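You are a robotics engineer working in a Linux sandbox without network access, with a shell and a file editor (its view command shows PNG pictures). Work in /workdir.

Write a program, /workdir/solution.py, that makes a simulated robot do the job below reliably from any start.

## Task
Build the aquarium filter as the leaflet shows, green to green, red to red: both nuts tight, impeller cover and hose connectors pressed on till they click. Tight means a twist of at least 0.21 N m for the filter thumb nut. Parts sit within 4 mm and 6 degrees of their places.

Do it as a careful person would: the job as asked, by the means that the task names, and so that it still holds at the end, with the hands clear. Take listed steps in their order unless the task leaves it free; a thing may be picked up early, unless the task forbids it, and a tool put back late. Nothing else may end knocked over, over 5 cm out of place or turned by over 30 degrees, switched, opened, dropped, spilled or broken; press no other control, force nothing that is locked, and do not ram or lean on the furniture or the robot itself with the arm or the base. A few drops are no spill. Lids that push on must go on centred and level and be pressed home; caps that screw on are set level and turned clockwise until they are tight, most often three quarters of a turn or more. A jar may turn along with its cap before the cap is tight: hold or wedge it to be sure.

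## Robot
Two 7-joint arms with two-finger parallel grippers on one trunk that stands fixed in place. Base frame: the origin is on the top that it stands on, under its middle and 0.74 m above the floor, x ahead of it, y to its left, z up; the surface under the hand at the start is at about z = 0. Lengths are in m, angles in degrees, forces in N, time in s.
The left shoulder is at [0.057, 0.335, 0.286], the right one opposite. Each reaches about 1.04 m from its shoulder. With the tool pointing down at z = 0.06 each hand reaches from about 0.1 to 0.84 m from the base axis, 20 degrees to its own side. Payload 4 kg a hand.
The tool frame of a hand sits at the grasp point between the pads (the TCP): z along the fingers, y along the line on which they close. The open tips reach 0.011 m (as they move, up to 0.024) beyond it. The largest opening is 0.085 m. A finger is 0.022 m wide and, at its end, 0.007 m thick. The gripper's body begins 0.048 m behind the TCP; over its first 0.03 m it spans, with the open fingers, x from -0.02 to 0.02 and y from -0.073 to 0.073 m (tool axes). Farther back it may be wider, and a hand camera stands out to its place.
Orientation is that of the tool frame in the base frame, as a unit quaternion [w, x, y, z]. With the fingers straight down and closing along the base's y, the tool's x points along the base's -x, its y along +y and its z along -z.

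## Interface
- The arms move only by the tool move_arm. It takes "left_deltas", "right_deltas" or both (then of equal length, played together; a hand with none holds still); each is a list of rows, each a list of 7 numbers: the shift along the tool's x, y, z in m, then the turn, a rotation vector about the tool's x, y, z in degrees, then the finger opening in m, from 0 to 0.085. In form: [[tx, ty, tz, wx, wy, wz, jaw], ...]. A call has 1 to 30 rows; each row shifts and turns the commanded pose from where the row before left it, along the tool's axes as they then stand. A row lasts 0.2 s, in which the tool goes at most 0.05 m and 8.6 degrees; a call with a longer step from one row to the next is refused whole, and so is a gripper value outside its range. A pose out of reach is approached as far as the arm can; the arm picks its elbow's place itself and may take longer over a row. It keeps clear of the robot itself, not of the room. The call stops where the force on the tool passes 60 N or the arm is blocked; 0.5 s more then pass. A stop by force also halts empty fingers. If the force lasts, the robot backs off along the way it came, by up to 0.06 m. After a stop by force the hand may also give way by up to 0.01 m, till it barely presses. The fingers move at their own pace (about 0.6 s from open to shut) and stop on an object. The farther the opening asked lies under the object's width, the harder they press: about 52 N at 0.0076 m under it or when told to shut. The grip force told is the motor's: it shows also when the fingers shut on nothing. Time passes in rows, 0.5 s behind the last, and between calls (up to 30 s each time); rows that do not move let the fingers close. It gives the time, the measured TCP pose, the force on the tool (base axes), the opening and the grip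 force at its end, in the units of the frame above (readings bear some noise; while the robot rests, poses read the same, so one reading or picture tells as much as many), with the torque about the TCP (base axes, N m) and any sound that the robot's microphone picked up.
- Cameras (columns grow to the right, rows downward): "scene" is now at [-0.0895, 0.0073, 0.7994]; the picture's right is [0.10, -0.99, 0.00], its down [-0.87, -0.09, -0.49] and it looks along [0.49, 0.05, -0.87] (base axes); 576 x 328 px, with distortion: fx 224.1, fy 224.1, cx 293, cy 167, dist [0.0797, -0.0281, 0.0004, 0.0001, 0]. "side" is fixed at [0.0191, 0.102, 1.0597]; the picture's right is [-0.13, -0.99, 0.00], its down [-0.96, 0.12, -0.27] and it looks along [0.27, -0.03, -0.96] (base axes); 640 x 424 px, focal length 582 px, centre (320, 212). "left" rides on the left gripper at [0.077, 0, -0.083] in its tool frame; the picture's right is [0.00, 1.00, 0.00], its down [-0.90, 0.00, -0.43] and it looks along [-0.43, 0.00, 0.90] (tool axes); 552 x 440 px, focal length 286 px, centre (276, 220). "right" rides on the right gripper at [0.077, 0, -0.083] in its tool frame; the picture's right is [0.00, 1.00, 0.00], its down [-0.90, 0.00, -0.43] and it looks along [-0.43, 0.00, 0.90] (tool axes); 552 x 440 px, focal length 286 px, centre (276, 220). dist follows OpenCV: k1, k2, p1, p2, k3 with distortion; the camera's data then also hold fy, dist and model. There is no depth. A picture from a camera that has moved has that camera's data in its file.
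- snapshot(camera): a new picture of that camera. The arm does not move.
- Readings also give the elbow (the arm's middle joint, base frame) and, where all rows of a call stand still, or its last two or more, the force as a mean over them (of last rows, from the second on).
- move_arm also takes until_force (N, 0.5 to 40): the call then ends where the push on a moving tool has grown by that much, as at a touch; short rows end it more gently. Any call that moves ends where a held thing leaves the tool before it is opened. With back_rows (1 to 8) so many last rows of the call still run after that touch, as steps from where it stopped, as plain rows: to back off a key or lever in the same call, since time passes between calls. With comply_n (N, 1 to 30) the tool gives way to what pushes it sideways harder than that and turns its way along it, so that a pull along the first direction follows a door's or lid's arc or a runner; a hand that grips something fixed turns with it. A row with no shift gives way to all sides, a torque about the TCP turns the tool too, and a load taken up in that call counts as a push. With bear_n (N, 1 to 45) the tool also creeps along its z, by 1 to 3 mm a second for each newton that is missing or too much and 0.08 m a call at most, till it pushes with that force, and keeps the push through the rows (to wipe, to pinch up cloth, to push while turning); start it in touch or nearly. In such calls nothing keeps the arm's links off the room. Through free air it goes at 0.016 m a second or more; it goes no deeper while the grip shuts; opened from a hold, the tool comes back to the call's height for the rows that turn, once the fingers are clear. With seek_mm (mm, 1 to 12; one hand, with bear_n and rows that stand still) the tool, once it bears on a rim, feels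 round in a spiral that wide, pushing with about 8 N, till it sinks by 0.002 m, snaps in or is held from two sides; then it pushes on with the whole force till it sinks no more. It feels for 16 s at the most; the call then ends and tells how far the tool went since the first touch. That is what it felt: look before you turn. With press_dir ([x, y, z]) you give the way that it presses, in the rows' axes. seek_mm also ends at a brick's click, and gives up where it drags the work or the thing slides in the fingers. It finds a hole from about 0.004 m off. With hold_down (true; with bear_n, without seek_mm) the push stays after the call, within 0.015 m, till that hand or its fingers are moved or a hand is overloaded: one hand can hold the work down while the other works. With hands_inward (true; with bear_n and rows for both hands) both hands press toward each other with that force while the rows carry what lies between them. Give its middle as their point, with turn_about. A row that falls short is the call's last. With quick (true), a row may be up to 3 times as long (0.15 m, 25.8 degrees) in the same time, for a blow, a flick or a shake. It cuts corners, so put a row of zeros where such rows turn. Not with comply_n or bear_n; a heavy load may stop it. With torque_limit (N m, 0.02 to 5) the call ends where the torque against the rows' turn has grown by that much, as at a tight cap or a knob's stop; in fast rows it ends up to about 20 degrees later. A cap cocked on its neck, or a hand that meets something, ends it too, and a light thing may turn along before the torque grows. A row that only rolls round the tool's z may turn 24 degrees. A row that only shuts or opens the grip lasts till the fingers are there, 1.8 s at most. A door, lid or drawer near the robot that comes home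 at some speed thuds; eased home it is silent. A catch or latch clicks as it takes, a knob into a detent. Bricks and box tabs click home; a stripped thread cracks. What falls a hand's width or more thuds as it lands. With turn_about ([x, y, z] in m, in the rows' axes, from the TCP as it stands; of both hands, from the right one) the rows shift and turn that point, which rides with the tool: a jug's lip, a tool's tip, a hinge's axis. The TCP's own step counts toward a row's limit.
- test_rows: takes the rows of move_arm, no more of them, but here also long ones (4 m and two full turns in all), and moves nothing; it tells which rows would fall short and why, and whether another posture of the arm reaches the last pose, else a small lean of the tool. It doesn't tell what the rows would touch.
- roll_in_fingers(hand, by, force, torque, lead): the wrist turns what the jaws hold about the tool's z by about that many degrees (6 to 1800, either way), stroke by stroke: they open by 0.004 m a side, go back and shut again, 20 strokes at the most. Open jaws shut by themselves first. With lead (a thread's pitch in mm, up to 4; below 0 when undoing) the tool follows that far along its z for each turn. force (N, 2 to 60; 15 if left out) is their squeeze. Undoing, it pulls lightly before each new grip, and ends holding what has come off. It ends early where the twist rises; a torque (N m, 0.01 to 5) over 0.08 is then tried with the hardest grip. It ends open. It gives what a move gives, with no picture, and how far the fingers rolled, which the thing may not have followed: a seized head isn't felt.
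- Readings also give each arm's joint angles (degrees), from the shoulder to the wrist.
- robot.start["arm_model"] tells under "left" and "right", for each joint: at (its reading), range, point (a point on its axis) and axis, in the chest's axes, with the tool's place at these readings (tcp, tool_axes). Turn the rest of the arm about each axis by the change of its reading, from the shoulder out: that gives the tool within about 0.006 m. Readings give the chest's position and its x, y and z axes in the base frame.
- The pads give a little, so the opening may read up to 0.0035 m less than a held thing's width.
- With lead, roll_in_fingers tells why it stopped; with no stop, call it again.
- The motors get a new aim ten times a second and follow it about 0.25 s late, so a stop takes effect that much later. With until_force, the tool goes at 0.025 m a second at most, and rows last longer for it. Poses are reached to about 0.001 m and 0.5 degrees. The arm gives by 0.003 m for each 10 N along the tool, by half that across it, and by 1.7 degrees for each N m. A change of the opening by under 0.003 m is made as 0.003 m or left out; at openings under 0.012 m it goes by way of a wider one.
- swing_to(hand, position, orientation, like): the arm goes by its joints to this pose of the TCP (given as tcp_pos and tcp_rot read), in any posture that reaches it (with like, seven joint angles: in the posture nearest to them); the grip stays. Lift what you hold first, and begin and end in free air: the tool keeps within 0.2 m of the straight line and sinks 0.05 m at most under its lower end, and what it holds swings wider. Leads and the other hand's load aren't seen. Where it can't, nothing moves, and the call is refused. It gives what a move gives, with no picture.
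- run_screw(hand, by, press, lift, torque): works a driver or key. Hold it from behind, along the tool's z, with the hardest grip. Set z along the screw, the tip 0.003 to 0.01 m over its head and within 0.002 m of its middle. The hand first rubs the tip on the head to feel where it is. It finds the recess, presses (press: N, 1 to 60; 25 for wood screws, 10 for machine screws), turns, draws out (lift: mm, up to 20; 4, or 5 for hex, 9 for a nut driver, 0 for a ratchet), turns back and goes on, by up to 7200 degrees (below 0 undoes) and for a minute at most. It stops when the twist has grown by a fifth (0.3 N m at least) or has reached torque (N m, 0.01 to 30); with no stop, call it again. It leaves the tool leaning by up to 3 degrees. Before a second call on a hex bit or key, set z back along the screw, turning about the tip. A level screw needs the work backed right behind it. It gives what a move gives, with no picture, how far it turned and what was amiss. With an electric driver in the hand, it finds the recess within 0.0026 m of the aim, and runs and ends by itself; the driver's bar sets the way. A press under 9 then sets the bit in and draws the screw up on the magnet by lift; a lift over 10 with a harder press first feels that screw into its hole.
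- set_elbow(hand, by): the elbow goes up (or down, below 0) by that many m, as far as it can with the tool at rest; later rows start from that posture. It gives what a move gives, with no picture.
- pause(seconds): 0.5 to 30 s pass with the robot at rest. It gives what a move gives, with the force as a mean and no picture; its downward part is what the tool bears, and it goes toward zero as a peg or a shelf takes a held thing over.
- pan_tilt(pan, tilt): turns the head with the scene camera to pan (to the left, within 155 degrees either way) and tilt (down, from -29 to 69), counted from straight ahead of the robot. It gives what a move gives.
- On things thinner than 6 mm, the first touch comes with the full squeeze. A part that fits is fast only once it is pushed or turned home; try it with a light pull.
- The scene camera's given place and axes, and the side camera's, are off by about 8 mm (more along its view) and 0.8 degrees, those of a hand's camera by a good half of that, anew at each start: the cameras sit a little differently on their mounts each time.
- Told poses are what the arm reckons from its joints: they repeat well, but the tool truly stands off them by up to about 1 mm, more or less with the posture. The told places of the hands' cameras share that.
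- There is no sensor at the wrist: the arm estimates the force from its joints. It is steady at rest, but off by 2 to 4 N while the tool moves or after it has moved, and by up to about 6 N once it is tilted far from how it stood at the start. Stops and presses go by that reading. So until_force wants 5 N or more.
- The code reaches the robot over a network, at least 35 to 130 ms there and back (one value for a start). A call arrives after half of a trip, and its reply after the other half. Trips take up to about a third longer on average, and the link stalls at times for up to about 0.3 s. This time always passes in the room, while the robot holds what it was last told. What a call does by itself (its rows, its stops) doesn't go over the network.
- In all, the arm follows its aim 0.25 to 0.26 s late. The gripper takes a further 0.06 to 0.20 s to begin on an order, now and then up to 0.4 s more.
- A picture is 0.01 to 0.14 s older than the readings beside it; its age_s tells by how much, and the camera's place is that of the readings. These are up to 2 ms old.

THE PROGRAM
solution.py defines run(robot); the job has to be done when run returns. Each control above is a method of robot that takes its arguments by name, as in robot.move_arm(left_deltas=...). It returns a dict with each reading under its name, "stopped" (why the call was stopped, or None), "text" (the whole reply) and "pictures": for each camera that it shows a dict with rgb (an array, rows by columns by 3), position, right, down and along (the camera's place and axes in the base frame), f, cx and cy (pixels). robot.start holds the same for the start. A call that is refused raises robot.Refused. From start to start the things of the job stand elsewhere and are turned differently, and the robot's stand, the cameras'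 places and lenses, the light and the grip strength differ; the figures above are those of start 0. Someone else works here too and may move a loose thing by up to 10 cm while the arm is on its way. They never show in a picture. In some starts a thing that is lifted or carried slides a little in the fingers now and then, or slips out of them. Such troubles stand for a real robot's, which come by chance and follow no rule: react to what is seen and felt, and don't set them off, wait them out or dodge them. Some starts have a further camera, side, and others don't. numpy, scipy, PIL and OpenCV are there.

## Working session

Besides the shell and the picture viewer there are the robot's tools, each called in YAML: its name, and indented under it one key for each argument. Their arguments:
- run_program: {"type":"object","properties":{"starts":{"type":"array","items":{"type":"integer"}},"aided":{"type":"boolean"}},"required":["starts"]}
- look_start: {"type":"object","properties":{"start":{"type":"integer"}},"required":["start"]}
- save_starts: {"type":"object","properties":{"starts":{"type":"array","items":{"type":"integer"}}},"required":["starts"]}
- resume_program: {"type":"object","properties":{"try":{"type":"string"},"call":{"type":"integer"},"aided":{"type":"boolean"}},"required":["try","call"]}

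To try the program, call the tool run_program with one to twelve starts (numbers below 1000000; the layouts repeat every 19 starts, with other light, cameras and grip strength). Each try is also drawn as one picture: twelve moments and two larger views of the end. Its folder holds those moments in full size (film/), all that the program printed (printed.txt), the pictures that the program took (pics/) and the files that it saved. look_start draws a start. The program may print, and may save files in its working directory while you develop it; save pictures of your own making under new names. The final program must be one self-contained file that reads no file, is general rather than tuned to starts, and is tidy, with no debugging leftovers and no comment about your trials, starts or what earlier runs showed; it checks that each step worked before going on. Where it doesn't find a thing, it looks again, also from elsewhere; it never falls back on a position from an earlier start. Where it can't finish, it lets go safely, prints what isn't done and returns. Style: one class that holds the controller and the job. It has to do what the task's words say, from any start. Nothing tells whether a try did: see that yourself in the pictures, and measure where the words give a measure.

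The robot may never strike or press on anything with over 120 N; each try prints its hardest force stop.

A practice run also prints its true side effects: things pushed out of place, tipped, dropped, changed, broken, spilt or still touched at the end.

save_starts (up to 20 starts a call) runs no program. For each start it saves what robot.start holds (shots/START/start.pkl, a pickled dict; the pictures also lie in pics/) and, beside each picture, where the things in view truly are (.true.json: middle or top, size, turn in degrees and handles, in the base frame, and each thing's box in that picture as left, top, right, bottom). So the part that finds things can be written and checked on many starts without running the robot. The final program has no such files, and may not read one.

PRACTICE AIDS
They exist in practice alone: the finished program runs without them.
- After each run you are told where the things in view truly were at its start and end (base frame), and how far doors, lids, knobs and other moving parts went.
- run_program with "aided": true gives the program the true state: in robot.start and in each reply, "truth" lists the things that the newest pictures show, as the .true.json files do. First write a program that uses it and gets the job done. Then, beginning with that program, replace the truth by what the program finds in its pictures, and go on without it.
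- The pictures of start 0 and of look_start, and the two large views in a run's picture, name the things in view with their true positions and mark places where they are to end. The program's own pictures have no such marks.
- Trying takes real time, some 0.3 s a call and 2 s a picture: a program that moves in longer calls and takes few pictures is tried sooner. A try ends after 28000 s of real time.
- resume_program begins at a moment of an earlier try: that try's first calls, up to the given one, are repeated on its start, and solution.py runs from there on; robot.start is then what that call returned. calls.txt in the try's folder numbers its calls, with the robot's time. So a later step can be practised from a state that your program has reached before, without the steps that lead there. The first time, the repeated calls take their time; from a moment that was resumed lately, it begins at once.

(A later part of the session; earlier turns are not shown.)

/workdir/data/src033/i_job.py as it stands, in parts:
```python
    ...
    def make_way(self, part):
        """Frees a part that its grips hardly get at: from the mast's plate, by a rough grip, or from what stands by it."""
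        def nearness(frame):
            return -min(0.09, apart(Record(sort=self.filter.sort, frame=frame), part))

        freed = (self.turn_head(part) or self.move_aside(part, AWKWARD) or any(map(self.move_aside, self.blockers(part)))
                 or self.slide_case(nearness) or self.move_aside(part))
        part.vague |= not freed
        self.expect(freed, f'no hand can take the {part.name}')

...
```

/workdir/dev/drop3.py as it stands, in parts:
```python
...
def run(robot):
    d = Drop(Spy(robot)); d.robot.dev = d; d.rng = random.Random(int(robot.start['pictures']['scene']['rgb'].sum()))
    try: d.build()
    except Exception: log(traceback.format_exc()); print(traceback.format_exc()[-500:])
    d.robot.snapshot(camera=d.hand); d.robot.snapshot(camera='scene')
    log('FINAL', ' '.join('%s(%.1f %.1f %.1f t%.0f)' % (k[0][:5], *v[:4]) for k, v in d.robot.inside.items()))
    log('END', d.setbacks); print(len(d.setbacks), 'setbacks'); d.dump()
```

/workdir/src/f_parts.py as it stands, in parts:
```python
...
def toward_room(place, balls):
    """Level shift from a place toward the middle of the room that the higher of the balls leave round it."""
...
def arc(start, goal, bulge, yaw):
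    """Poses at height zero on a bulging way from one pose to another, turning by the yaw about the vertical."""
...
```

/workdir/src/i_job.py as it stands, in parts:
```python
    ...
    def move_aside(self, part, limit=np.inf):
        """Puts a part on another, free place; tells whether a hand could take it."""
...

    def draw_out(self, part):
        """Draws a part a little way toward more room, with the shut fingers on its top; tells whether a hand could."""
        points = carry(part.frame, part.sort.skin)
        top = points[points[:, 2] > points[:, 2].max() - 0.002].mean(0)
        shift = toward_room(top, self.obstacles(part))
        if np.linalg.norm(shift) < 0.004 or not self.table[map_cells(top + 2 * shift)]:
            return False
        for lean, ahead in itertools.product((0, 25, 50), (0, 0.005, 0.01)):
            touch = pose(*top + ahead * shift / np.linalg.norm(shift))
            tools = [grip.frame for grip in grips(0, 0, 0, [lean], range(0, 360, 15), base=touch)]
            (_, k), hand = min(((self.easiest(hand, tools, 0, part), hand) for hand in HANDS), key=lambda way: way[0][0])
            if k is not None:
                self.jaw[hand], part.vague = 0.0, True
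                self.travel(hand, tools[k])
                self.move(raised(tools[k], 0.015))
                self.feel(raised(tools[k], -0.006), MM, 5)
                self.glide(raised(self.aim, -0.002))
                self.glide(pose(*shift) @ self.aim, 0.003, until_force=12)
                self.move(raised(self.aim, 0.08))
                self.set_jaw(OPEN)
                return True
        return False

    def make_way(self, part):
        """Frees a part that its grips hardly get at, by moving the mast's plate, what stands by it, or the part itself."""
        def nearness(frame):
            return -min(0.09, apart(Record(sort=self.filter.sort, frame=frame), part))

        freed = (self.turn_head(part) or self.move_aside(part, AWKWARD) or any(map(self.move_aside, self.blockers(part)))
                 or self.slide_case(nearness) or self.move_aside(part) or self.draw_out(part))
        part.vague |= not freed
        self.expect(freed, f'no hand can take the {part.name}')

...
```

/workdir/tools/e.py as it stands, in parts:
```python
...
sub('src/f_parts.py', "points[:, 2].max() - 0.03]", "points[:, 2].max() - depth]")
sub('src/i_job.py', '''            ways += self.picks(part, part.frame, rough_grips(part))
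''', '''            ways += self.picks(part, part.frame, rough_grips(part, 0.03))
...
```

```bash
cd /workdir && cat src/g_builder.py src/h_seeing.py
```

```text
# ---------------------------------------------------------------- the robot and its job

class FilterBuilder:
    """Drives the two arms and builds the filter. A setback raises RuntimeError, and the step is tried again."""

    def __init__(self, robot):
        self.robot, self.reading = robot, robot.start
        self.chains = {hand: arm_chain(robot.start['arm_model'][hand], robot.start['chest position']) for hand in HANDS}
        self.aims = {hand: self.tool(hand) for hand in HANDS}
        self.jaw = {hand: OPEN for hand in HANDS}
        self.cameras = {}
        self.hand, self.load = 'right', None
        self.parts = [Record(name=name, sort=sort, frame=None, seat=None, lost=True, vague=False, fast=False, rolled=0)
                      for name, sort in KINDS.items() for _ in range(2 if name in ('grid', 'nut') else 1)]
        self.filter, self.slid, self.setback = self.parts[0], False, None
        self.clutter = np.zeros((0, 4))
        self.table, self.spots = np.ones(MAP_SIZE[::-1], bool), np.zeros((0, 2))
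        self.arms = {hand: np.r_[self.pedestals(), self.parked_arm(OTHER[hand])] for hand in HANDS}
        self.tried, self.barred, self.shunned, self.searches = [], [], [], 0

    # ------------------------------------------------------------ controller

    @staticmethod
    def expect(condition, trouble):
        if not condition:
            raise RuntimeError(trouble)

    def call(self, control, **arguments):
        self.reading = getattr(self.robot, control)(**arguments)
        if self.load and self.load.part.name in SNAP_ON:
            self.load.part.fast |= any(word in str(self.reading.get('heard')) for word in ('snap', 'click'))
        return self.reading['stopped']

    def tool(self, hand=None):
        hand = hand or self.hand
        w, x, y, z = self.reading[hand + '_tcp_rot']
        return pose(*self.reading[hand + '_tcp_pos'], Rotation.from_quat([x, y, z, w]).as_matrix())

    def joints(self, hand):
        return np.array(self.reading[hand + '_joint angles'])

    def felt(self, name):
        return self.reading[f'{self.hand}_{name}']

    @property
    def aim(self):
        """The commanded pose of the working hand, which the rows of its next call start from."""
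        return self.aims[self.hand]

    @property
    def held(self):
        """The load, if it is in the working hand."""
        return self.load if self.load and self.load.hand == self.hand else None

    def follow(self, goal):
        shift, turned = gap_between(goal, self.tool())
        self.aims[self.hand] = goal if shift < 0.0025 and turned < 1.2 else self.tool()

    def glide(self, goal, pace=0.035, via=(), **options):
        """Moves the tool straight to the goal, by the pace (m) a row at most; tells why it stopped short, if it did."""
        start, rows = self.aim, []
        for here, there in itertools.pairwise([start, *via, goal]):
            shift, turned = gap_between(here, there)
            rows += rows_between(here, there, max(1, math.ceil(max(shift / pace, turned / 7.5) - 1e-6)), self.jaw[self.hand])
        for first in range(0, len(rows), 30):
            stopped = self.call('move_arm', **{self.hand + '_deltas': rows[first:first + 30]}, **options)
            if 'left the tool' in str(stopped) and self.grasps() and not via:
                self.aims[self.hand] = self.tool()
                return self.glide(goal, pace, **options)
            if stopped:
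                twist, got = twist_of(inverse(start) @ goal), (inverse(start) @ self.tool())[:3, 3]
                goal = start @ nudge(twist * (got @ twist[:3]) / (twist[:3] @ twist[:3] + 1e-12))
                break
        self.follow(goal)
        return stopped

    def can_pass(self, poses):
        """Whether the arm can lead the tool through the poses from where it is."""
        rows = [rows_between(here, there, 1, self.jaw[self.hand])[0] for here, there in itertools.pairwise([self.aim, *poses])]
        return 'short' not in self.robot.test_rows(**{self.hand + '_deltas': rows})['text']

    def arrive(self, goal):
        """Checks that the hand got to the goal. Where it falls short, it does not go again."""
        if gap_between(goal, self.tool())[0] > 0.004:
            self.barred += self.tried[-1:]
            raise RuntimeError('the hand fell short')

    def move(self, goal, pace=0.035):
        """Moves all the way, and downward with care. After a press the arm's aim lies under the tool, hence the second go."""
        guard = {'until_force': 12} if goal[2, 3] < self.aim[2, 3] - 0.005 else {}
        for _ in range(2):
            stopped = self.glide(goal, pace, **guard)
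            self.expect(not stopped, stopped)
            if gap_between(goal, self.tool())[0] < 0.004:
                break
        self.arrive(goal)

    def feel(self, goal, pace, force):
        """Moves till the push has grown by the force; tells whether it met something."""
        stopped = self.glide(goal, pace, until_force=force)
        self.expect('left the tool' not in str(stopped), stopped)
        if not stopped:
            self.arrive(goal)
        return bool(stopped)

    def push_line(self):
        """The way to push so as to press straight down: inward, as the arm bows outward under the load."""
        return -(turn(Z, heading(self.aim[:3, 3] - self.chains[self.hand].points[0])) @ turn(Y, BOWING))[:3, 2]

    def bear(self, force, way, shift=(0, 0), **options):
        """Pushes with a force for a while, after a level shift."""
        jaw = self.jaw[self.hand]
        rows = rows_between(self.aim, pose(*shift) @ self.aim, 1, jaw) + rows_between(LEVEL, LEVEL, 4, jaw)
        along = (way @ self.aim[:3, :3]).tolist()
        self.call('move_arm', **{self.hand + '_deltas': rows}, bear_n=force, press_dir=along, **options)
        self.aims[self.hand] = self.tool()

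    def ease(self):
        """Takes back a push that the arm still keeps up."""
        for _ in range(3):
            if self.felt('wrist_force')[2] > 5:
                self.glide(pose(*-GIVE * self.felt('wrist_force')[2] * self.push_line()) @ self.aim)

    def set_jaw(self, gap):
        self.jaw[self.hand] = float(np.clip(gap, 0, OPEN))
        self.glide(self.aim)

    def grasps(self):
        return self.felt('finger_force') > 1.5 and self.felt('finger_gap') > 0.002

    def swing(self, joints, splits):
        """Swings to a posture, halving a refused way so many times at most; tells whether the arm got there."""
        goal = forward(self.chains[self.hand], joints)[0]
        x, y, z, w = Rotation.from_matrix(goal[:3, :3]).as_quat().tolist()
        try:
            stopped = self.call('swing_to', hand=self.hand, position=goal[:3, 3].tolist(), orientation=[w, x, y, z],
                                like=joints.tolist())
        except self.robot.Refused:
            halfway = (self.joints(self.hand) + joints) / 2
            return splits > 0 and self.swing(halfway, splits - 1) and self.swing(joints, splits - 1)
        self.follow(goal)
        self.expect(not stopped, stopped)
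        return True

    # ------------------------------------------------------------ keeping clear

    def mast(self):
        return mast(self.reading['head pan, tilt'][0])

    def pedestals(self):
        return np.concatenate([beads([chain.points[0] * (1, 1, 0), chain.points[1]], ARM_RADIUS)
                               for chain in self.chains.values()])

    def parked_arm(self, hand):
        joints, room = postures(self.chains[hand], [PARKING[hand]])
        tool, places = forward(self.chains[hand], joints[0, room[0].argmax()])
        return np.r_[beads([*places[1::2], tool[:3, 3]], ARM_RADIUS), [[*places[1], SHOULDER_RADIUS]]]

    def body(self, hand):
        """Balls that fill the robot's frame and the other arm where it is parked."""
        return np.r_[self.mast(), self.arms[hand]]

    def standing(self, but=None):
        """The parts whose places are known, save the one in the hand."""
        return [part for part in self.parts if not part.lost and part is not but and not (self.load and part is self.load.part)]

    def things(self, but=None):
        """Balls that stand for all that is on the table; the filter counts even while it is out of sight."""
        parts = self.standing(but)
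        if self.filter.lost and self.filter.frame is not None:
            parts.append(self.filter)
        return np.concatenate([self.clutter, *map(balls_on, parts)])

    def obstacles(self, but=None):
        """Balls that stand for all that is on the table, the robot's fixed parts included."""
        return np.r_[self.things(but), self.mast(), self.pedestals()]

    def stances(self, hand, goals, rise):
        """For each goal and posture, the joint angles so far over it and how awkward it is to go down from there."""
        joints, room = postures(self.chains[hand], [raised(goal, height) for goal in goals for height in (0, rise)])
        links = forward(self.chains[hand], joints)[1][..., 3:6:2, :]
        forearm = np.linspace(links[..., 0, :], links[..., 1, :], 5)
        body = self.body(hand)
        body = body[np.linalg.norm(body[:, :2] - self.chains[hand].points[0, :2], axis=1) > 0.02]
        spare = (cdist(forearm.reshape(-1, 3), body[:, :3]) - body[:, 3]).min(1).reshape(forearm.shape[:-1]).min(0)
        cost = (np.where(room > 3, np.maximum(25 - room, 0) / 10, np.inf) + np.abs(ELBOW_SWINGS) / 60
                + np.abs(joints[..., [0, 2, 6]]).sum(-1) / 400 + np.maximum(0.11 - spare, 0) * 60)
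        return joints[1::2], cost.reshape(len(goals), 2, -1).max(1)

    def easiest(self, hand, goals, gap, but=None, rise=0.17):
        """Cost and number of the tool pose that is easiest to go down to with this opening."""
        numbers = [k for k, goal in enumerate(goals) if points_down(goal, 0.58) and not repeats(self.barred, hand, goal)]
        best = (np.inf, None)
        if numbers:
            costs = self.stances(hand, [goals[k] for k in numbers], rise)[1].min(1)
            costs += [4 * repeats(self.tried, hand, goals[k]) ** 2 + 12 * abs(goals[k][2, 1]) for k in numbers]
            whole, balls = gripper(gap, True), np.r_[self.things(but), self.body(hand)]
            for cost, k in sorted(zip(costs, numbers)):
                if cost + 1 < best[0] and lowest(whole, goals[k]) > 0:
                    room = clearance(whole, [backed(goals[k], share * rise) for share in (0, 0.12, 0.3, 0.6, 1)], balls).min()
                    if room > 0.0007:
                        best = min(best, (cost + 0.02 / min(room, 0.02), k))
        return best

    def travel(self, hand, goal):
        """Gets the other arm out of the way and brings the hand straight over the goal."""
        self.park(OTHER[hand])
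        self.hand = hand
        self.tried.append((hand, goal))
        self.cross(goal)

    def park(self, hand):
        if gap_between(self.tool(hand), PARKING[hand])[0] > 0.02:
            self.hand = hand
            self.cross(PARKING[hand])

    def swept(self):
        """The shapes that move with the working hand, each with its pose on the tool."""
        load = [(self.load.part.sort.form, self.load.hold)] if self.held else []
        return [(gripper(self.jaw[self.hand], True), LEVEL), *load]

    def keeps_off_robot(self, path):
        """Whether hand and load keep clear of the robot on a way, or at least as clear as at its ends."""
        rooms = (clearance(form, path @ hold, self.body(self.hand)) for form, hold in self.swept())
        return all(room.min() > min(0.02, room[0], room[-1]) - MM for room in rooms)

    def passes(self, joints):
        """Whether a swing to a posture keeps hand and load off the table, all that stands on it, and the robot."""
        path, balls = forward(self.chains[self.hand], np.linspace(self.joints(self.hand), joints, 30))[0], self.things()
        return all(min(lowest(form, frame) for frame in path @ hold) > 0.07
                   and clearance(form, path @ hold, balls[balls[:, 2] > 0.04]).min() > 0.03
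                   for form, hold in self.swept()) and self.keeps_off_robot(path)

    def vault(self, goal, splits=0):
        """Rises and swings over the goal, in the easiest posture that a clear way leads to; tells whether one did."""
        for height in TRAVEL_HEIGHT + np.arange(5) * 0.04:
            if self.aim[2, 3] < height - 0.002:
                stopped = self.glide(at_height(self.aim, height))
                self.expect(not stopped, stopped)
            (ends,), (cost,) = self.stances(self.hand, [goal], max(0, height - goal[2, 3]))
            cost = cost + np.abs(ends - self.joints(self.hand)).sum(1) / 600
            for k in np.argsort(cost)[:min(4, np.isfinite(cost).sum())]:
                if self.passes(ends[k]) and self.swing(ends[k], splits):
                    return True
        return False

    def routes(self, goal):
        """Ways to a pose straight over the goal that follow the heights of what stands below, the lowest and shortest first.

        Loose parts get a wide berth, as someone may have moved them since they were seen.
        """
        loose = [balls_on(part) for part in self.standing(self.filter) if part.sort.grips]
        tops = np.maximum(relief(self.things(), 0.028), relief(np.concatenate([np.zeros((0, 4)), *loose]), 0.1))
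        tops += 0.02 if self.held and self.held.sure else 0.08
        points = np.concatenate([carry(hold, np.r_[form.corners, skin(form, 0.015)]) for form, hold in self.swept()])
        least = (heading(goal[:3, 1]) - heading(self.aim[:3, 1]) + 180) % 360 - 180
        yaws, routes = [yaw for yaw in (least - 360, least, least + 360) if abs(yaw) < 330], []
        for yaw, bulge in itertools.product(yaws, (0, 0.08, -0.08, 0.2, -0.2, 0.35, -0.35)):
            flat = arc(self.aim, goal, bulge, yaw)
            if min(frame[0, 3] for frame in flat) < min(0.15, self.aim[0, 3], goal[0, 3]) - 0.02:
                continue
            swept = np.array([carry(frame, points) for frame in flat])
            heights = ndimage.maximum_filter1d((tops[map_cells(swept)] - swept[..., 2]).max(1), 3)
            heights[-1] = max(heights[-1], goal[2, 3])
            for floor in (0, TRAVEL_HEIGHT):
                route = np.array([raised(frame, max(height, floor)) for frame, height in zip(flat, heights)])
                places = np.array([self.aim, *route, goal])[:, :3, 3]
                steps = np.linalg.norm(np.diff(places, axis=0), axis=1)
                routes.append((steps @ (0.05 + (places[1:, 2] + places[:-1, 2]) / 2) + abs(yaw) / 1e4, route))
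        return [route for _, route in sorted(routes, key=lambda pair: pair[0])]

    def convey(self, goal):
        """Glides over the goal by the best route that keeps off the robot and that the arm can go; tells whether one did."""
        for route in self.routes(goal):
            if self.keeps_off_robot(route) and self.can_pass([*route, goal]):
                stopped = self.glide(route[-1], 0.025, list(route[:-1]))
                self.expect(not stopped, stopped)
                return gap_between(route[-1], self.tool())[0] < 0.01
        return False

    def reaches(self, goal):
        """Takes the hand over the goal if one move can. A load is kept low."""
        first, second = (self.convey, self.vault) if self.held else (self.vault, self.convey)
        return first(goal) or second(goal) or self.vault(goal, 2)

    def cross(self, goal):
        """Brings the hand straight over the goal, by way of the open room ahead of where it starts and ends if need be."""
        def ahead(frame):
            return pose(0.35 - frame[0, 3]) @ at_height(frame, max(frame[2, 3], TRAVEL_HEIGHT))

        arrived = (self.reaches(goal) or self.convey(ahead(self.aim)) and self.reaches(goal)
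                   or self.reaches(ahead(goal)) and self.reaches(goal))
        self.expect(arrived, f'the {self.hand} hand finds no way')

    # ------------------------------------------------------------ seeing

    def snap(self):
        """A picture from the working hand's camera at rest."""
        self.call('pause', seconds=0.5)
        picture = self.robot.snapshot(camera=self.hand)['pictures'][self.hand]
        axes = Rotation.from_matrix(np.transpose([picture['right'], picture['down'], picture['along']])).as_matrix()
        arms = [beads(forward(self.chains[hand], self.joints(hand))[1][1:6], 0.05) for hand in HANDS]
        return Record(hand=self.hand, image=picture['rgb'].astype(np.float32), told=pose(*picture['position'], axes),
                      focal=picture['f'], centre=np.array([picture['cx'], picture['cy']]) - 0.5, tool=self.tool(),
                      gap=self.felt('finger_gap'), body=np.concatenate([self.mast(), self.pedestals(), *arms]))

    def calibrate(self, views):
        """Finds how a camera sits on its hand from the open fingers, which stand still in all its pictures."""
        told = np.mean([(inverse(view.tool) @ view.told)[:3, 3] for view in views], 0)
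        blend = Record(image=np.mean([view.image for view in views], 0), frame=MOUNT, focal=views[0].focal,
                       centre=views[0].centre, hiders=[])
        freedom = MOUNT_DOUBT @ adjoint(MOUNT).T
        rough = [fit(PADS, pose(*MOUNT[:3, 2] * along), [blend], freedom, 40) for along in np.arange(-0.021, 0.022, 0.007)]
        pads = max((fit(PADS, found.frame, [blend], 0.4 * freedom, 8) for found in rough), key=lambda found: found.score)
        return Record(told=pose(*told, MOUNT[:3, :3]), true=inverse(pads.frame) @ MOUNT, score=pads.score,
                      balance=table_balance([view.image for view in views]))

    def develop(self, view):
        """Gives a picture its true pose and its colours."""
        camera = self.cameras[view.hand]
        view.tool = view.told @ inverse(camera.told)
        view.frame = view.tool @ camera.true
        view.colours = view.wiped = colours_in(view.image * camera.balance)
        view.hiders = [(gripper(view.gap), view.tool)]
        if self.load and self.load.hand == view.hand:
            self.load.part.frame = view.tool @ self.load.hold
        return view

    def look(self):
        return self.develop(self.snap())

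    def sight(self, view, part):
        """The view with all other parts as things that may hide this one."""
        others = [(other.sort.form, other.frame) for other in self.parts if other is not part and not other.lost]
        return [Record(**{**vars(view), 'hiders': view.hiders + others})]

    def overview(self, view):
        """Prepares a view for a search by taking the robot and its load out of it."""
        if self.load and self.load.hand == view.hand:
            view.hiders.append((self.load.part.sort.form, view.tool @ self.load.hold))
        for form, frame in view.hiders:
            view.colours[grown(silhouette(view, form, frame), 3)] = 0
        blank_out(view, view.body)
        view.wiped, view.usual = view.colours.copy(), np.zeros_like(view.colours)
        return view

    def tour(self, hand, goals, enough=None):
        """Pictures from those of the tool poses that the hand can get to."""
        views = []
        for goal in goals:
            if len(views) != enough and self.easiest(hand, [goal], OPEN, rise=max(0, TRAVEL_HEIGHT - goal[2, 3]))[0] < 10:
                try:
                    self.travel(hand, goal)
                    if goal[2, 3] < TRAVEL_HEIGHT and not self.held:
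                        self.move(goal)
                except RuntimeError:
                    continue
                views.append(self.snap())
        return views

    def survey(self):
        """Looks over the whole table with both hands, from other places each time."""
        aside = turn(Z, 137 * self.searches)[:2, 0] * 0.06 * (self.searches > 0)
        views, self.searches = [], self.searches + 1
        for hand, side in (('right', -1), ('left', 1)):
            taken = self.tour(hand, [pose(*aside + (x, side * y), SURVEY_HEIGHT) @ turn(Z, side * yaw) @ DOWN
                                     for x, y, yaw in SURVEY])
            self.expect(len(taken) > 3, f'the {hand} hand cannot look round')
            if hand not in self.cameras:
                self.cameras[hand] = self.calibrate(taken)
            views += [self.overview(self.develop(view)) for view in taken]
        self.take_stock(views, self.clutter[:0])
        if not self.missing():
            self.clutter = leftovers(views)
        if not len(self.spots):
            feet = [chain.points[0] for chain in self.chains.values()] + [part.frame[:3, 3] for part in self.standing()]
            self.table = table_map(views, feet)
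            self.spots = table_spots(views, feet, self.table)

    def missing(self):
        """The parts of the filter that were seen and have gone from there."""
        return [part for part in self.parts if part.lost and part.frame is not None and part.sort.grips]

    def take_stock(self, views, clutter):
        """Checks the parts that the views show well, and hunts off the clutter for those that are missing."""
        for part in self.standing():
            if views_on(part.sort, part.frame, views)[1] > 0.8:
                sights = [self.sight(view, part)[0] for view in views]
                found = match(part.sort, part.frame, sights, play(part.sort, part.frame, 0.002, 0.001), 6)
                part.frame, part.lost = at_height(found.frame, part.frame[2, 3]), not found.there
        for part in self.standing():
            wipe(views, part.sort, part.frame)
        for part in self.parts:
            found = part.lost and self.search(part, views, clutter)
            if found:
                part.frame, part.lost, part.vague = found.frame, False, part.frame is not None
                wipe(views, part.sort, part.frame)

    def search(self, part, views, clutter):
        """Hunts for a part. A loose one that has gone from where it was may have fallen anywhere."""
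        places, free = [] if part.frame is None else [part.frame], grown(self.table, 5) & (relief(clutter, CELL) == 0)
        if part.name == 'grid':
            places += [other.frame @ slot for other in self.standing() if other.name == 'stand' for slot in STAND_SLOTS]
        if part.frame is None and part.seat is None or part.name in ('case', 'stand'):
            return hunt(part.sort, views, places, free)
        seat = None if part.seat is None or self.filter.lost else self.filter.frame @ part.seat
        found = hunt(part.sort, views, places, free, self.obstacles(), seat)
        if not found and part.name == 'cover' and seat is not None:
            return on_floor(part.sort, self.filter.frame, views)
        return found

    def look_round(self, place, level=0.0, heights=(0.32,)):
        """Takes stock from all sides of a place, from the lowest of the heights over its level that the hand can get to."""
        self.searches += 1
        hub = pose(*place[:2], level) @ turn(Z, 30 * self.searches)
        goals = [hub @ turn(Z, yaw) @ pose(0.07 - 0.35 * height + aside, 0, height) @ DOWN
                 for aside in (0, -0.1, 0.1) for height in heights for yaw in (0, 180, 90, 270)]
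        views = []
        for hand in (self.hand, OTHER[self.hand]):
            views += [self.overview(self.develop(view)) for view in self.tour(hand, goals, 4 - len(views))]
        if views:
            self.take_stock(views, self.clutter)

    def inspect(self, part):
        """Makes sure from close by how a part lies that has turned up again."""
        if part.vague and not part.lost and part is not self.filter:
            middle, part.lost = carry(part.frame, part.sort.middle), True
            self.look_round(middle, middle[2], (0.11, 0.2) if part.sort.round else (0.2, 0.3))
        part.vague = False

    def find(self, part):
        """Looks for a lost part where it last was, and then over the whole table."""
        self.inspect(part)
        if part.lost and part.frame is not None:
            self.look_round(part.frame[:3, 3])
            self.inspect(part)
        if part.lost:
            self.survey()
            self.inspect(part)
        self.expect(not part.lost, f'the {part.name} is not to be found')

    def track(self, part, view, shift):
        """Refines the pose of a part that should stand where it was last seen."""
        sights = self.sight(view, part)
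        found = near_by(part.sort, part.frame, sights, shift)
        part.lost = not found.there
        self.expect(found.there, f'the {part.name} is not where it was')
        part.frame = at_height(found.frame, part.frame[2, 3])
        if part.name in ('nut', 'cover'):
            other = near_by(part.sort, part.frame @ overturned(part.sort.middle), sights, shift)
            if other.worth > found.worth + 0.08:
                part.frame = other.frame
                raise RuntimeError(f'the {part.name} lies the other way round')

    def check_load(self, view):
        """Finds how the part sits in the fingers, where it may have slid or swivelled.

        Against a ground of its own colour it is faint; if it is then where it was, the hold stays as it is.
        """
        load, sights = self.load, self.sight(view, self.load.part)
        self.expect(self.grasps(), f'the {load.part.name} is out of the fingers')
        found = in_fingers(load, sights, [0], [0])
        if found.score < max(0.55, load.score - 0.08):
            farthest, margin = (0.013, 0.05) if load.part.sort.round else (0.025, 0.1)
            other = in_fingers(load, sights, np.arange(-0.006, farthest, 0.006), range(-32, 33, 8))
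            found = other if other.worth > found.worth + margin else found
        if found.score > min(0.45, load.score) or found.fill < 0.6 or abs(found.slide) > 0.002 or abs(found.swivel) > 4:
            load.sure = found.score > 0.36
            self.expect(load.sure, f'the {load.part.name} is askew in the fingers')
            load.part.frame, load.hold, load.score = found.frame, inverse(view.tool) @ found.frame, found.score
            load.slid += found.slide
```

```bash
cd /workdir && cat src/f_parts.py; cat dev/base.py dev/trace.py; cat tools/ov.sh
```

```text
# ---------------------------------------------------------------- the parts and their places

def grips(width, tip, squeeze, leans, yaws=(0,), fits=True, base=LEVEL, drop=0):
    """Ways to hold a part, each with the tool's pose in the part's frame.

    The fingers close on the width, by squeeze more than that, and reach down to the height tip over the base (all in
    mm). They lean about the line on which they close. With a grip that fits, the part can go into the filter,
    though it may have to drop the last mm of its way.
    """
    made = []
    for yaw, lean in itertools.product(yaws, sorted({sign * lean for lean in leans for sign in (1, -1)})):
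        corner = BITE * abs(math.cos(math.radians(lean))) + 11 * MM * abs(math.sin(math.radians(lean)))
        pinch = base @ turn(Z, yaw) @ pose(z=tip * MM + corner) @ turn(Y, lean)
        made.append(Record(frame=pinch @ pose(z=fingertip(width * MM) - BITE) @ DOWN, width=width * MM,
                           squeeze=squeeze * MM, lean=abs(lean), fits=fits, drop=drop * MM, rough=False))
    return made


def rough_grips(part, depth):
    """Grips from all round on so much of a part's top, however it lies. It may shift in them, so they only serve to move it."""
    made = []
    for yaw in range(0, 180, 15):
        points = carry(turn(Z, -yaw) @ part.frame, part.sort.skin)
        points = points[points[:, 2] > points[:, 2].max() - depth]
        low, high = points.min(0), points.max(0)
        base = inverse(part.frame) @ turn(Z, yaw) @ pose(*(low + high)[:2] / 2, low[2])
        width = round((high - low)[1] / MM)
        if width * MM < OPEN - 0.008:
            made += grips(width, 3, width, (0, 15, 30, 45, 60), (0, 180), False, base)
    return [Record(**{**vars(grip), 'rough': True}) for grip in made]


def overturned(middle):
    return pose(z=2 * middle[2]) @ turn(Y, 180)


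def kind(form, colours, marks=(), tilts=(LEVEL,), yaws=(0,), holds=(), entry=0):
    """A sort of part: how it looks, how it can lie, and how it is held.

    Marks are colours with the shapes that show them. Turned by the yaws it looks the same, and a plain box does so
    upside down too. Entry is how far (mm) over its seat it first meets the filter.
    """
    rim = np.concatenate([outline(solid, 0.002)[:, 0] for solid in form.solids])
    middle, upright = (rim.min(0) + rim.max(0)) / 2, [turn(Z, yaw) for yaw in yaws]
    twins = upright + [twin @ overturned(middle) for twin in upright if len(form.solids) == 1]
    rests = [pose(*-carry(tilt, middle)[:2], -carry(tilt, rim)[:, 2].min()) @ tilt for tilt in tilts]
    marks = [Record(colours=shown, form=mark, skin=skin(mark)) for shown, mark in ((colours, form), *marks)]
    return Record(form=form, skin=skin(form), middle=middle, size=np.linalg.norm((rim - middle), axis=1).max(),
                  colours=colours, marks=marks, rests=rests, upright=upright, twins=twins, round=len(yaws) > 2,
                  grips=holds, entry=entry * MM)


def with_part(sort, part, seat):
    """The filter's kind once a part sits in it."""
    added = [Record(**{**vars(solid), 'frame': seat @ solid.frame}) for solid in part.form.solids]
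    return kind(shape(*sort.form.solids, *added, step=3), sort.colours | part.colours)


def medium(form, colours, thickness, tip, squeeze):
    return kind(form, colours, tilts=(LEVEL, turn(Y, 90), turn(X, 90)), yaws=(0, 180), entry=90,
                holds=grips(78.7, tip, squeeze, (0, 15, 30, 45)) + grips(78.7, 60, squeeze, (60, 90), fits=False)
                + grips(thickness, 65, min(squeeze, 10), (0, 30, 45, 60, 90), [90], False))


def lid_grips():
    """The lid would hide the case from a camera that leans over it, so such grips only serve to move it."""
    holds = grips(43, 38, 7, (0, 15, 30, 45), (90, 270))
    for grip in holds:
        grip.fits = grip.frame[2, 0] < 0.01
    return holds


def connector(colours, mark):
    by_barbs, by_socket = grips(15, 23.8, 10, [0]), grips(23.6, 1.5, 4, (20, 40, 50, 60, 80, 100, 120), fits=False)
    by_ends = grips(48, -6, 4, (0, 15), (90, 270), False, pose(z=24 * MM) @ turn(Y, 90))
    return kind(CONNECTOR, colours, [(mark, CONNECTOR)], (LEVEL, turn(Y, 101)), ALL_ROUND, by_barbs + by_socket + by_ends, 10.5)


ALL_ROUND = range(0, 360, 30)
TUMBLING = (20, 35, 45, 55, 75, 90, 105, 120, 135)
KINDS = {
    'case': kind(CASE, PALE | DARK,
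                 holds=[grip for y in (-43, 43) for grip in grips(4, 52, 4, (0, 20), (0, 180), False, pose(-25 * MM, y * MM))]),
    'lid': kind(LID, DARK | RED | GREEN, [(RED, shape(drum((36, 38), 16, 58))), (GREEN, shape(drum((36, 38), 16, -58)))],
                (LEVEL, turn(X, 90), turn(X, -90)), holds=lid_grips(), entry=50),
    'carbon cartridge': medium(CARBON, ORANGE, 30.4, 70, 3),
    'blue foam': medium(FOAM, BLUE, 38.8, 66, 20),
    'black foam': medium(FOAM, DARK, 38.8, 66, 20),
    'stand': kind(STAND, TEAL | PALE | DARK, [(TEAL, shape(block((5, 65), 48, (0, 5))))]),
    'grid': kind(GRID, PALE | DARK, tilts=(LEVEL, turn(Y, 90)), yaws=(0, 180), entry=64,
                 holds=grips(80, 70, 3, (0, 15, 30, 45)) + grips(80, 70, 3, [30], drop=12)
                 + grips(80, 50, 3, (60, 90), fits=False)),
    'cover': kind(COVER, PALE, tilts=[turn(Y, tilt) for tilt in (0, 90, 138, 180)], yaws=ALL_ROUND, entry=9,
                  holds=grips(16, 21.5, 6, [0]) + grips(44, 1.5, 4, TUMBLING, fits=False)),
    'nut': kind(NUT, PALE, tilts=[turn(Y, tilt) for tilt in (0, 90, 180)], yaws=ALL_ROUND, entry=14,
                holds=grips(27, 4, 4, [0]) + grips(27, 1.5, 4, TUMBLING, fits=False)),
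    'impeller': kind(IMPELLER, YELLOW | DARK, [(YELLOW, shape(drum((28, 43), 12)))],
                     [turn(Y, tilt) for tilt in (0, 76, 180)], range(0, 360, 60),
                     grips(26, 36, 2.5, [0], drop=2) + grips(28, 20, 5, TUMBLING, fits=False)
                     + grips(14, 1.5, 4, (75, 90, 105), fits=False), entry=36),
    'red connector': connector(RED | ORANGE, RED),
    'green connector': connector(GREEN, GREEN),
}
STAND_SLOTS = [pose(x * MM, 0, 5 * MM) for x in (-50, -5, 5, 50)]
LEAFLET = [('impeller', 71, 32.5), ('cover', 71, 60.5), ('grid', 1.4, 6), ('grid', -52.3, 6), ('carbon cartridge', 24, 6),
           ('blue foam', -25.4, 6), ('black foam', -77.7, 6), ('lid', 0, 70), ('nut', 110, 106), ('nut', -110, 106),
           ('red connector', 58, 106.7), ('green connector', -58, 106.7)]


def near_by(sort, frame, views, shift):
    """Fits a standing part that should be within the shift of a pose, but may have been pushed farther."""
    close = match(sort, frame, views, play(sort, frame, shift, 0.0006))
    starts = [pose(*0.012 * np.array(step)) @ frame for step in itertools.product((-1, 0, 1), repeat=2)]
    rough = max((match(sort, start, views, play(sort, start, 0.005), 24) for start in starts), key=lambda found: found.worth)
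    far = match(sort, rough.frame, views, play(sort, rough.frame, 0.001, 0.0006))
    return far if far.worth > close.worth + 0.05 and far.count > 0.8 * close.count else close


def squeezed(foam, hold, gap):
    """The kind of a foam while it is held between fingers this far apart."""
    half = np.where(np.abs(hold[1, :3]) > 0.7, gap / 2, FOAM.halves[0]) / MM - 0.3
    return Record(**{**vars(foam), 'form': shape(block(*half, pose(*foam.middle)), step=3)})


def in_fingers(load, views, slides, swivels):
    """Fits a held part, starting from downward slides and from swivels between the fingers; small changes are preferred.

    One picture hardly shows depth, so the part is taken not to slide sideways.
    """
    sorts, tool = [load.part.sort], views[0].tool
    if load.part.sort.form is FOAM:
        sorts = [squeezed(load.part.sort, load.hold, views[0].gap + more * MM) for more in (0, -1.2, 1.2)]
    pinch = pose(z=fingertip(load.grip.width) - BITE)
    before, down = inverse(pinch) @ load.hold, -tool[2, :3]
    doubt = block_diag([0.002 * down, 0.0002 * Y, 0.0001 * np.cross(down, Y)], *np.radians([0.3, 2.5, 0.5]))

    def fitted(sort, slide, swivel):
        start = pose(*slide * down) @ turn(Y, swivel) @ before
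        found = fit(sort.form, tool @ pinch @ start, views, doubt @ adjoint(inverse(start)).T, 14)
        change = twist_of(inverse(tool @ pinch) @ found.frame @ inverse(before))
        found.slide, found.swivel, found.fill = change[:3] @ down, math.degrees(change[4]), fill(sort, found.frame, views)
        found.worth = (found.score + (found.fill - halo(sort, found.frame, views)) / 3
                       - 3 * abs(found.slide) - abs(found.swivel) / 250)
        return found

    best = max(itertools.starmap(fitted, itertools.product(sorts[:1], slides, swivels)), key=lambda found: found.worth)
    return max((fitted(sort, best.slide, best.swivel) for sort in sorts), key=lambda found: found.worth)


def seat_fits(sort, seat, views):
    """Fits of a part at all heights at which it can stick over its seat."""
    starts = [raised(seat, height) for height in np.arange(0, sort.entry + 0.008, 0.005)]
    return [match(sort, start, views, play(sort, start, 0.0004 if sort.round else 0.001, 0.0012), 8) for start in starts]


def in_seat(sort, seat, views):
    """The best fit of a part in or over its seat; the seat itself is preferred."""
    fits = seat_fits(sort, seat, views)
    for found in fits:
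        found.worth -= 0.1 * (found.frame[2, 3] > seat[2, 3] + 0.003)
    return best_of(fits)


def on_floor(sort, case, views):
    """Looks on the floor of the case for a small part of the case's own colour, by its edges alone."""
    starts = [case @ pose(x * MM, y * MM, FLOOR) @ turn(Z, yaw) @ rest for x in range(-75, 20, 15) for y in (-12, 0, 12)
              for rest in sort.rests for yaw in range(0, 360, 45 if abs(rest[2, 2]) < 0.9 else 360)]
    fits = (match(sort, start, views, play(sort, start, 0.005), 10) for start in starts)
    return best_of(found for found in fits if found.score > 0.55 and found.count > 90)


def raised(frame, height):
    return pose(z=height) @ frame


def backed(tool, height):
    """A tool pose raised so that fingers on either side of a part slide off it, however they slant."""
    up = Z - tool[2, 1] * tool[:3, 1]
    return pose(*min(height, 0.05) * up[:2] / max(up[2], 0.5), height) @ tool


def at_height(frame, height):
    return raised(frame, height - frame[2, 3])


def beads(points, radius):
    """Balls (x, y, z, radius) strung closely along a line through the points."""
    string = np.concatenate([np.linspace(a, b, 2 + int(np.linalg.norm(np.subtract(b, a)) / 0.02))
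                             for a, b in itertools.pairwise(points)])
    return np.c_[string, np.full(len(string), radius)]


def balls_on(part):
    return np.pad(carry(part.frame, part.sort.skin), ((0, 0), (0, 1)))


def apart(part, other):
    return cdist(balls_on(part), balls_on(other)).min()


def mast(pan):
    """Balls that fill the mast: its foot, the plate on that, and the leaning pole, which turn with the head."""
    plate, pole = carry(turn(Z, pan), [[(-0.11, 0, 0.1), (0.055, 0, 0.1)], [(0, 0, 0.1), (-0.12, 0, 0.8)]])
    return np.r_[beads([0 * Z, 0.04 * Z], 0.058), beads([0.05 * Z, 0.08 * Z], 0.04), beads(plate, 0.028), beads(pole, 0.025)]


def clearance(form, frames, balls):
    """How far the shape keeps from the balls, at each of its poses."""
    if not len(frames):
        return np.zeros(0)
    swept = np.concatenate([carry(frame, form.corners) for frame in frames])
    for axis in (1, 0, 2):
        nearest = np.clip(balls[:, axis], swept[:, axis].min(), swept[:, axis].max())
        balls = balls[abs(balls[:, axis] - nearest) < balls[:, 3] + 0.04]
    low, high, gaps = form.corners.min(0), form.corners.max(0), []
    for frame in frames:
        local = carry(inverse(frame), balls[:, :3])
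        near = (np.maximum(low - local, local - high).max(1) - balls[:, 3]) < 0.04
        gaps.append((distance(form, local[near]) - balls[near, 3]).min(initial=0.04))
    return np.array(gaps)


def map_cells(points):
    """Rows and columns of the table's map under the points."""
    cells = np.clip((points[..., :2] - MAP_CORNER) / CELL, 0, np.subtract(MAP_SIZE, 1)).astype(int)
    return cells[..., 1], cells[..., 0]


def relief(balls, berth):
    """Map of how high the balls reach within a berth round each cell."""
    tops = np.zeros(MAP_SIZE[::-1], np.float32)
    np.maximum.at(tops, map_cells(balls), balls[:, 2] + balls[:, 3])
    return cv2.dilate(tops, cv2.getStructuringElement(cv2.MORPH_ELLIPSE, (2 * round(berth / CELL) + 1,) * 2))


def toward_room(place, balls):
    """Level shift from a place toward the middle of the room that the higher of the balls leave round it."""
    balls = balls[balls[:, 2] + balls[:, 3] > place[2]]
    away, rooms = balls[:, :2] - place[:2], np.full(len(ALL_ROUND), 0.12)
    sectors = np.rint(np.degrees(np.arctan2(away[:, 1], away[:, 0])) / ALL_ROUND.step).astype(int)
    np.minimum.at(rooms, sectors, np.linalg.norm(away, axis=1) - balls[:, 3])
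    return 2 * np.mean([room * turn(Z, yaw)[:3, 0] for room, yaw in zip(rooms, ALL_ROUND)], 0)


def arc(start, goal, bulge, yaw):
    """Poses at height zero on a bulging way from one pose to another, turning by the yaw about the vertical."""
    way = (goal - start)[:2, 3]
    aside = bulge * np.array([-way[1], way[0]]) / (np.linalg.norm(way) + 1e-9)
    facing = pose(rotation=start[:3, :3])
    tipping = twist_of(inverse(turn(Z, yaw) @ facing) @ pose(rotation=goal[:3, :3]))
    count = int(np.clip(max((np.linalg.norm(way) + abs(bulge)) / 0.022, gap_between(start, goal)[1] / 7, abs(yaw) / 7), 2, 26))
    return [pose(*start[:2, 3] + share * way + 4 * share * (1 - share) * aside) @ turn(Z, share * yaw) @ facing
            @ nudge(share * tipping) for share in np.linspace(0, 1, count + 1)]


def lowest(form, frame):
    return carry(frame, form.corners)[:, 2].min()


def repeats(visits, hand, goal):
    """How many of the visits brought this hand to much the same pose."""
    return sum(other == hand and np.less(gap_between(goal, earlier), (0.03, 25)).all() for other, earlier in visits)


def points_down(tool, slant=0.25):
    """Whether a tool pose reaches down steeply enough, with its fingers closing along a line of this slant at most."""
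    return tool[2, 2] < -0.42 and abs(tool[2, 1]) < slant
import pickle, time, traceback, os
np.set_printoptions(suppress=True, linewidth=200, precision=2)
LOGF = open('log.txt', 'w', buffering=1)
def log(*a): print(*a, file=LOGF)
def fmt(T): return '[%.1f %.1f %.1f yaw %.1f tilt %.1f]' % (*(T[:3, 3] / MM), heading(T[:3, 0]), angle(T[:3, 2], Z))
def fmtw(T):
    t = twist_of(T); return '(%.2f %.2f %.2f | %.2f %.2f %.2f)' % (*(t[:3] / MM), *np.degrees(t[3:]))
TRUE = {'filter case': 'case', 'drip stand': 'stand', 'filter impeller': 'impeller', 'impeller cover': 'cover', 'filter grid': 'grid',
        'carbon cartridge': 'carbon cartridge', 'blue filter foam': 'blue foam', 'black filter foam': 'black foam', 'filter lid': 'lid',
        'filter thumb nut': 'nut', 'red hose connector': 'red connector', 'green hose connector': 'green connector'}
def true_frame(t):
    return pose(*t['centre']) @ turn(Z, t['yaw']) @ turn(Y, t['tilt'] if 'grid' not in t['name'] else 0) @ pose(z=-t['size'][2] / 2)
class Spy:
    def __init__(s, robot):
        s.robot, s.start, s.Refused, s.n, s.truth, s.hand = robot, robot.start, robot.Refused, 0, {}, 'right'
    def watch(s, o):
        T = o.get('truth') or []
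        for t in T:
            if t['name'] == 'filter case': s.case = t
        for t in T:
            if s.case and t['name'] in TRUE and t['name'] != 'filter case':
                p = carry(inverse(pose(*s.case['centre'][:2]) @ turn(Z, s.case['yaw'])), t['centre']) / MM
                if abs(p[0]) < 125 and abs(p[1]) < 50:
                    key = (TRUE[t['name']], (abs(p[0]) > 25) if 'grid' in t['name'] else p[0] > 0 if 'nut' in t['name'] else 0)
                    s.inside[key] = (*p, t['tilt'], (t['yaw'] - s.case['yaw'] + 90) % 180 - 90, s.n)
        for t in T:
            old = s.seen.setdefault(t['name'], []); c = np.array(t['centre'])
            if any(np.linalg.norm(c - q) < 0.004 for q in old): continue
            held = s.dev and s.dev.load and TRUE.get(t['name']) == s.dev.load.part.name
            if len(old) >= (2 if t['name'] in ('filter grid', 'filter thumb nut') else 1) and not held: log('   TRUTH #%d' % s.n, t['name'], 'now', t['centre'], t['yaw'], t['tilt'], 'was', old[-1].tolist())
            if not held: old.append(c)
    dev = None; seen = {}; case = None; inside = {}
    def __getattr__(s, name):
        def f(**k):
            s.n += 1
            h = s.hand = k.get('hand') or ('left' if 'left_deltas' in k else 'right' if 'right_deltas' in k else s.hand)
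            a = {x: y for x, y in k.items() if 'deltas' not in x and x not in ('orientation', 'like', 'hand')}
            if 'position' in a: a['position'] = np.round(a['position'], 3).tolist()
            if name == 'move_arm':
                r = np.array(k[h + '_deltas']); a['rows'] = len(r); a['sum'] = np.round(r.sum(0)[:6] * [1e3, 1e3, 1e3, 1, 1, 1], 1).tolist(); a['jaw'] = round(float(r[-1, 6]) * 1e3, 1)
            try: o = getattr(s.robot, name)(**k)
            except s.robot.Refused as e:
                log('   #%d' % s.n, name, h, a, 'REFUSED', e); raise
            if name == 'test_rows':
                log('   #%d test' % s.n, h[0], len(k[h + '_deltas']), o['text'][:160].replace('\n', ' ')); return o
            s.watch(o)
            if name == 'snapshot': s.truth = o.get('truth'); log('   #%d snap' % s.n, k['camera'])
            elif h + '_tcp_pos' in o:
                extra = [l for l in o['text'].split('\n') if l.strip() and not l.startswith(('left_', 'right_', 'time', 'chest', 'head pan')) and 'joints allow' not in l and 'stops so far' not in l and not l.startswith('truth')]
                log('   #%d t%.0f' % (s.n, o['time']), name, h[0], a, '->', (np.array(o[h + '_tcp_pos']) * 1e3).round(1).tolist(), 'F', o[h + '_wrist_force'], 'M', o[h + '_torque'],
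                    'gap %.1f %.0fN' % (o[h + '_finger_gap'] * 1e3, o[h + '_finger_force']), 'STOP' if o['stopped'] else '', ' | '.join(extra).replace('; the commanded pose now lies on the row\'s line, as far along as the tool got', '')[:500],
                    {x: y for x, y in o.items() if not x.startswith(('left', 'right', 'time', 'chest', 'head', 'text', 'stop', 'pictures', 'truth'))} or '')
            return o
        return f
_match = match
def match(sort, frame, views, freedom, reach=12):
    f = _match(sort, frame, views, freedom, reach); f.start = frame; MATCHES.append(f); del MATCHES[:-40]; return f
MATCHES = []
_in_fingers = in_fingers
def in_fingers(*a):
    f = _in_fingers(*a); MATCHES.append(f); return f
_near_by = near_by
def near_by(sort, frame, *a):
    f = _near_by(sort, frame, *a); f.start = frame; NEAR.append(f); return f
NEAR = []
def tell(f): return 'score %.2f fill %.2f n %d %s' % (f.score, f.fill, f.count, fmtw(inverse(f.start) @ f.frame))
class Dev(FilterBuilder):
    views = []; setbacks = []
    def snap(self):
        v = super().snap(); v.n = self.robot.n; v.truth = self.robot.truth; v.notes = []; v.state = [(p.name, p.frame, p.lost) for p in self.parts]; v.clutter = self.clutter; v.seat = next((p.seat for p in self.parts if p.seat is not None), None); self.views.append(v)
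        if len(self.views) > 30: self.flush(10)
        return v
    def flush(self, count):
        out = []
        for v in self.views[:count]:
            d = {k: x for k, x in vars(v).items() if k not in ('hiders', 'colours')}; d['image'] = cv2.imencode('.png', v.image.astype(np.uint8))[1]; out.append(d)
        del self.views[:count]
        if out: pickle.dump(out, open('views%04d.pkl' % out[0]['n'], 'wb'))
    def calibrate(self, views):
        c = super().calibrate(views); log('calib %.2f' % c.score, fmtw(inverse(MOUNT) @ c.true), c.balance); return c
    def take_stock(self, views, *a):
        t = time.process_time(); before = {id(p): p.lost for p in self.parts}; super().take_stock(views, *a)
        log('stock %.0fs' % (time.process_time() - t), *['%s %s;' % (p.name, 'LOST' if p.lost else fmt(p.frame) + ' ' + self.err(p.name, p.sort, p.frame, Record(truth=[t for v in views for t in v.truth or []]))) for p in self.parts if p.lost or before[id(p)]])
        for v in views: v.notes += [(p.sort.form, p.frame) for p in self.standing()]
    def err(self, name, sort, frame, view):
        c = carry(frame, sort.middle); T = [t for t in view.truth or [] if TRUE.get(t['name']) == name]
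        if not T: return 'ERR ?'
        t = min(T, key=lambda t: np.linalg.norm(c - t['centre'])); e = (c - t['centre']) / MM
        if name == 'case': e = (carry(frame, [0, 0, 0.06]) - t['centre']) / MM
        return 'ERR %.1f %.1f %.1f tilt %.0f/%.0f%s' % (*e, angle(frame[:3, 2], Z), t['tilt'], ' BAD' if np.abs(e).max() > 3 else '')
    def track(self, part, view, *a):
        NEAR.clear()
        try: super().track(part, view, *a)
        finally:
            f = NEAR[0]
            log('track', part.name, tell(f), fmt(f.frame), self.err(part.name, part.sort, f.frame, view), 'flip %.2f' % (NEAR[1].worth - f.worth) if len(NEAR) > 1 else ''); view.notes.append((part.sort.form, f.frame))
    def convey(self, goal):
        t = time.process_time(); ok = super().convey(goal); log('convey', ok, 'cpu %.1f' % (time.process_time() - t)); return ok
    def vault(self, goal, *a):
        ok = super().vault(goal, *a)
        if self.held or not ok: log('vault', ok, 'LOADED' if self.held else '')
        return ok
    def check_load(self, view):
        L = self.load; hold = L.hold; MATCHES.clear(); view.load = (L.part.name, L.hold, L.grip, L.score); view.others = [(p.name, p.frame) for p in self.parts if not p.lost and p is not L.part]
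        try: super().check_load(view)
        finally:
            if MATCHES:
                f = MATCHES[-1]; view.notes.append((L.part.sort.form, f.frame)); view.held = f.frame
                log('load', L.part.name, 'score %.2f fill %.2f n %d tries %d' % (f.score, f.fill, f.count, len(MATCHES)), 'change', fmtw(inverse(view.tool) @ f.frame @ inverse(hold)), self.err(L.part.name, L.part.sort, f.frame, view))
    def confirm(self, part, seat, leeway):
        try: super().confirm(part, seat, leeway)
        finally:
            v = self.views[-1]; off = self.standing_in(part, seat)[0]
            log('confirm', part.name, 'lost' if part.lost else '', 'off', (off / MM).round(1), 'leeway', leeway, 'tilt %.1f' % angle(part.frame[:3, 2], Z), self.err(part.name, part.sort, part.frame, v)); v.notes.append((part.sort.form, part.frame))
    def height_over(self, seat):
        if getattr(self, 'hn', 0) != self.robot.n: log('   at', fmtw(inverse(self.filter.frame @ seat) @ self.tool() @ self.load.hold))
        self.hn = self.robot.n; return super().height_over(seat)
    def grasp(self, way):
        log('pick', way.part.name, way.hand, 'lean', way.grip.lean, 'rough' if way.grip.rough else 'fits' if way.grip.fits else 'w%.0f' % (way.grip.width / MM), 'cost %.1f' % way.cost, 'cpu %.0f' % time.process_time()); super().grasp(way)
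    def set_down(self, frame=None):
        free = frame is None; frame = self.any_place() if free else frame; log('set down', fmt(frame), 'anywhere' * free); super().set_down(frame)
    def persist(self, step, *a, **k): self.step = a[0].name if a else step.__name__; log('=====', self.step, '#%d' % self.robot.n); return super().persist(step, *a, **k)
    def __setattr__(self, k, v):
        if k == 'setback' and v: self.note(v)
        super().__setattr__(k, v)
    def note(self, trouble): log('SETBACK #%d' % self.robot.n, trouble); self.setbacks.append('%s #%d: %s' % (self.step, self.robot.n, str(trouble)[:50]))
    def dump(self):
        self.flush(99)
        pickle.dump(dict(start={k: v for k, v in self.robot.start.items() if k != 'pictures'}, parts=[(p.name, p.frame, p.lost) for p in self.parts], clutter=self.clutter, spots=self.spots, table=self.table, cameras=self.cameras), open('state.pkl', 'wb'))
def run(robot):
    d = Dev(Spy(robot)); d.robot.dev = d
    try: d.build()
    except Exception: log(traceback.format_exc()); print(traceback.format_exc()[-500:])
    try:
        d.robot.snapshot(camera=d.hand); d.robot.snapshot(camera='scene')
        log('FINAL', ' '.join('%s(%.1f %.1f %.1f t%.0f)' % (k[0][:5], *v[:4]) for k, v in d.robot.inside.items()))
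    except Exception: log(traceback.format_exc())
    log('END', d.setbacks); print(len(d.setbacks), 'setbacks'); d.dump()
#!/bin/bash
# overview of runs: ov.sh 021
for d in /workdir/runs/$1*; do echo "## $(basename $d) $(tail -1 $d/log.txt | cut -c1-4) $(grep -oE '#[0-9]+ t[0-9]+' $d/log.txt | tail -1)"; grep -E "^(SETBACK|Traceback)" $d/log.txt | cut -c1-130; grep ^FINAL $d/log.txt | sed -E "s,(impel|grid|carbo|blue |black|lid|nut|cover)\([^)]*t[0-2]\) ?,,g"; done
```

```bash
cd /workdir && cp -r src data/src034 && python3 - <<'E'
import re
p='src/i_job.py'; s=open(p).read()
a=s.index('    def draw_out(self, part):'); b=s.index('    def make_way(self, part):')
s=s[:a]+s[b:]
s=s.replace(' or self.move_aside(part) or self.draw_out(part))',' or self.move_aside(part))')
open(p,'w').write(s)
p='src/f_parts.py'; s=open(p).read()
a=s.index('def toward_room('); b=s.index('def arc(')
s=s[:a]+s[b:]
open(p,'w').write(s)
p='dev/drop3.py'; s=open(p).read()
a=s.index('    def draw_out('); b=s.index('def run(')
s=s[:a]+s[b:]
open(p,'w').write(s)
E
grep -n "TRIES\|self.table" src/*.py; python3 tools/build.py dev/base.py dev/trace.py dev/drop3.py
```

```text
src/b_models.py:27:TRIES = 9
src/g_builder.py:19:        self.table, self.spots = np.ones(MAP_SIZE[::-1], bool), np.zeros((0, 2))
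src/h_seeing.py:84:            self.table = table_map(views, feet)
src/h_seeing.py:85:            self.spots = table_spots(views, feet, self.table)
src/h_seeing.py:108:        places, free = [] if part.frame is None else [part.frame], grown(self.table, 5) & (relief(clutter, CELL) == 0)
src/i_job.py:499:    def persist(self, step, *arguments, tries=TRIES):
2293 lines
```

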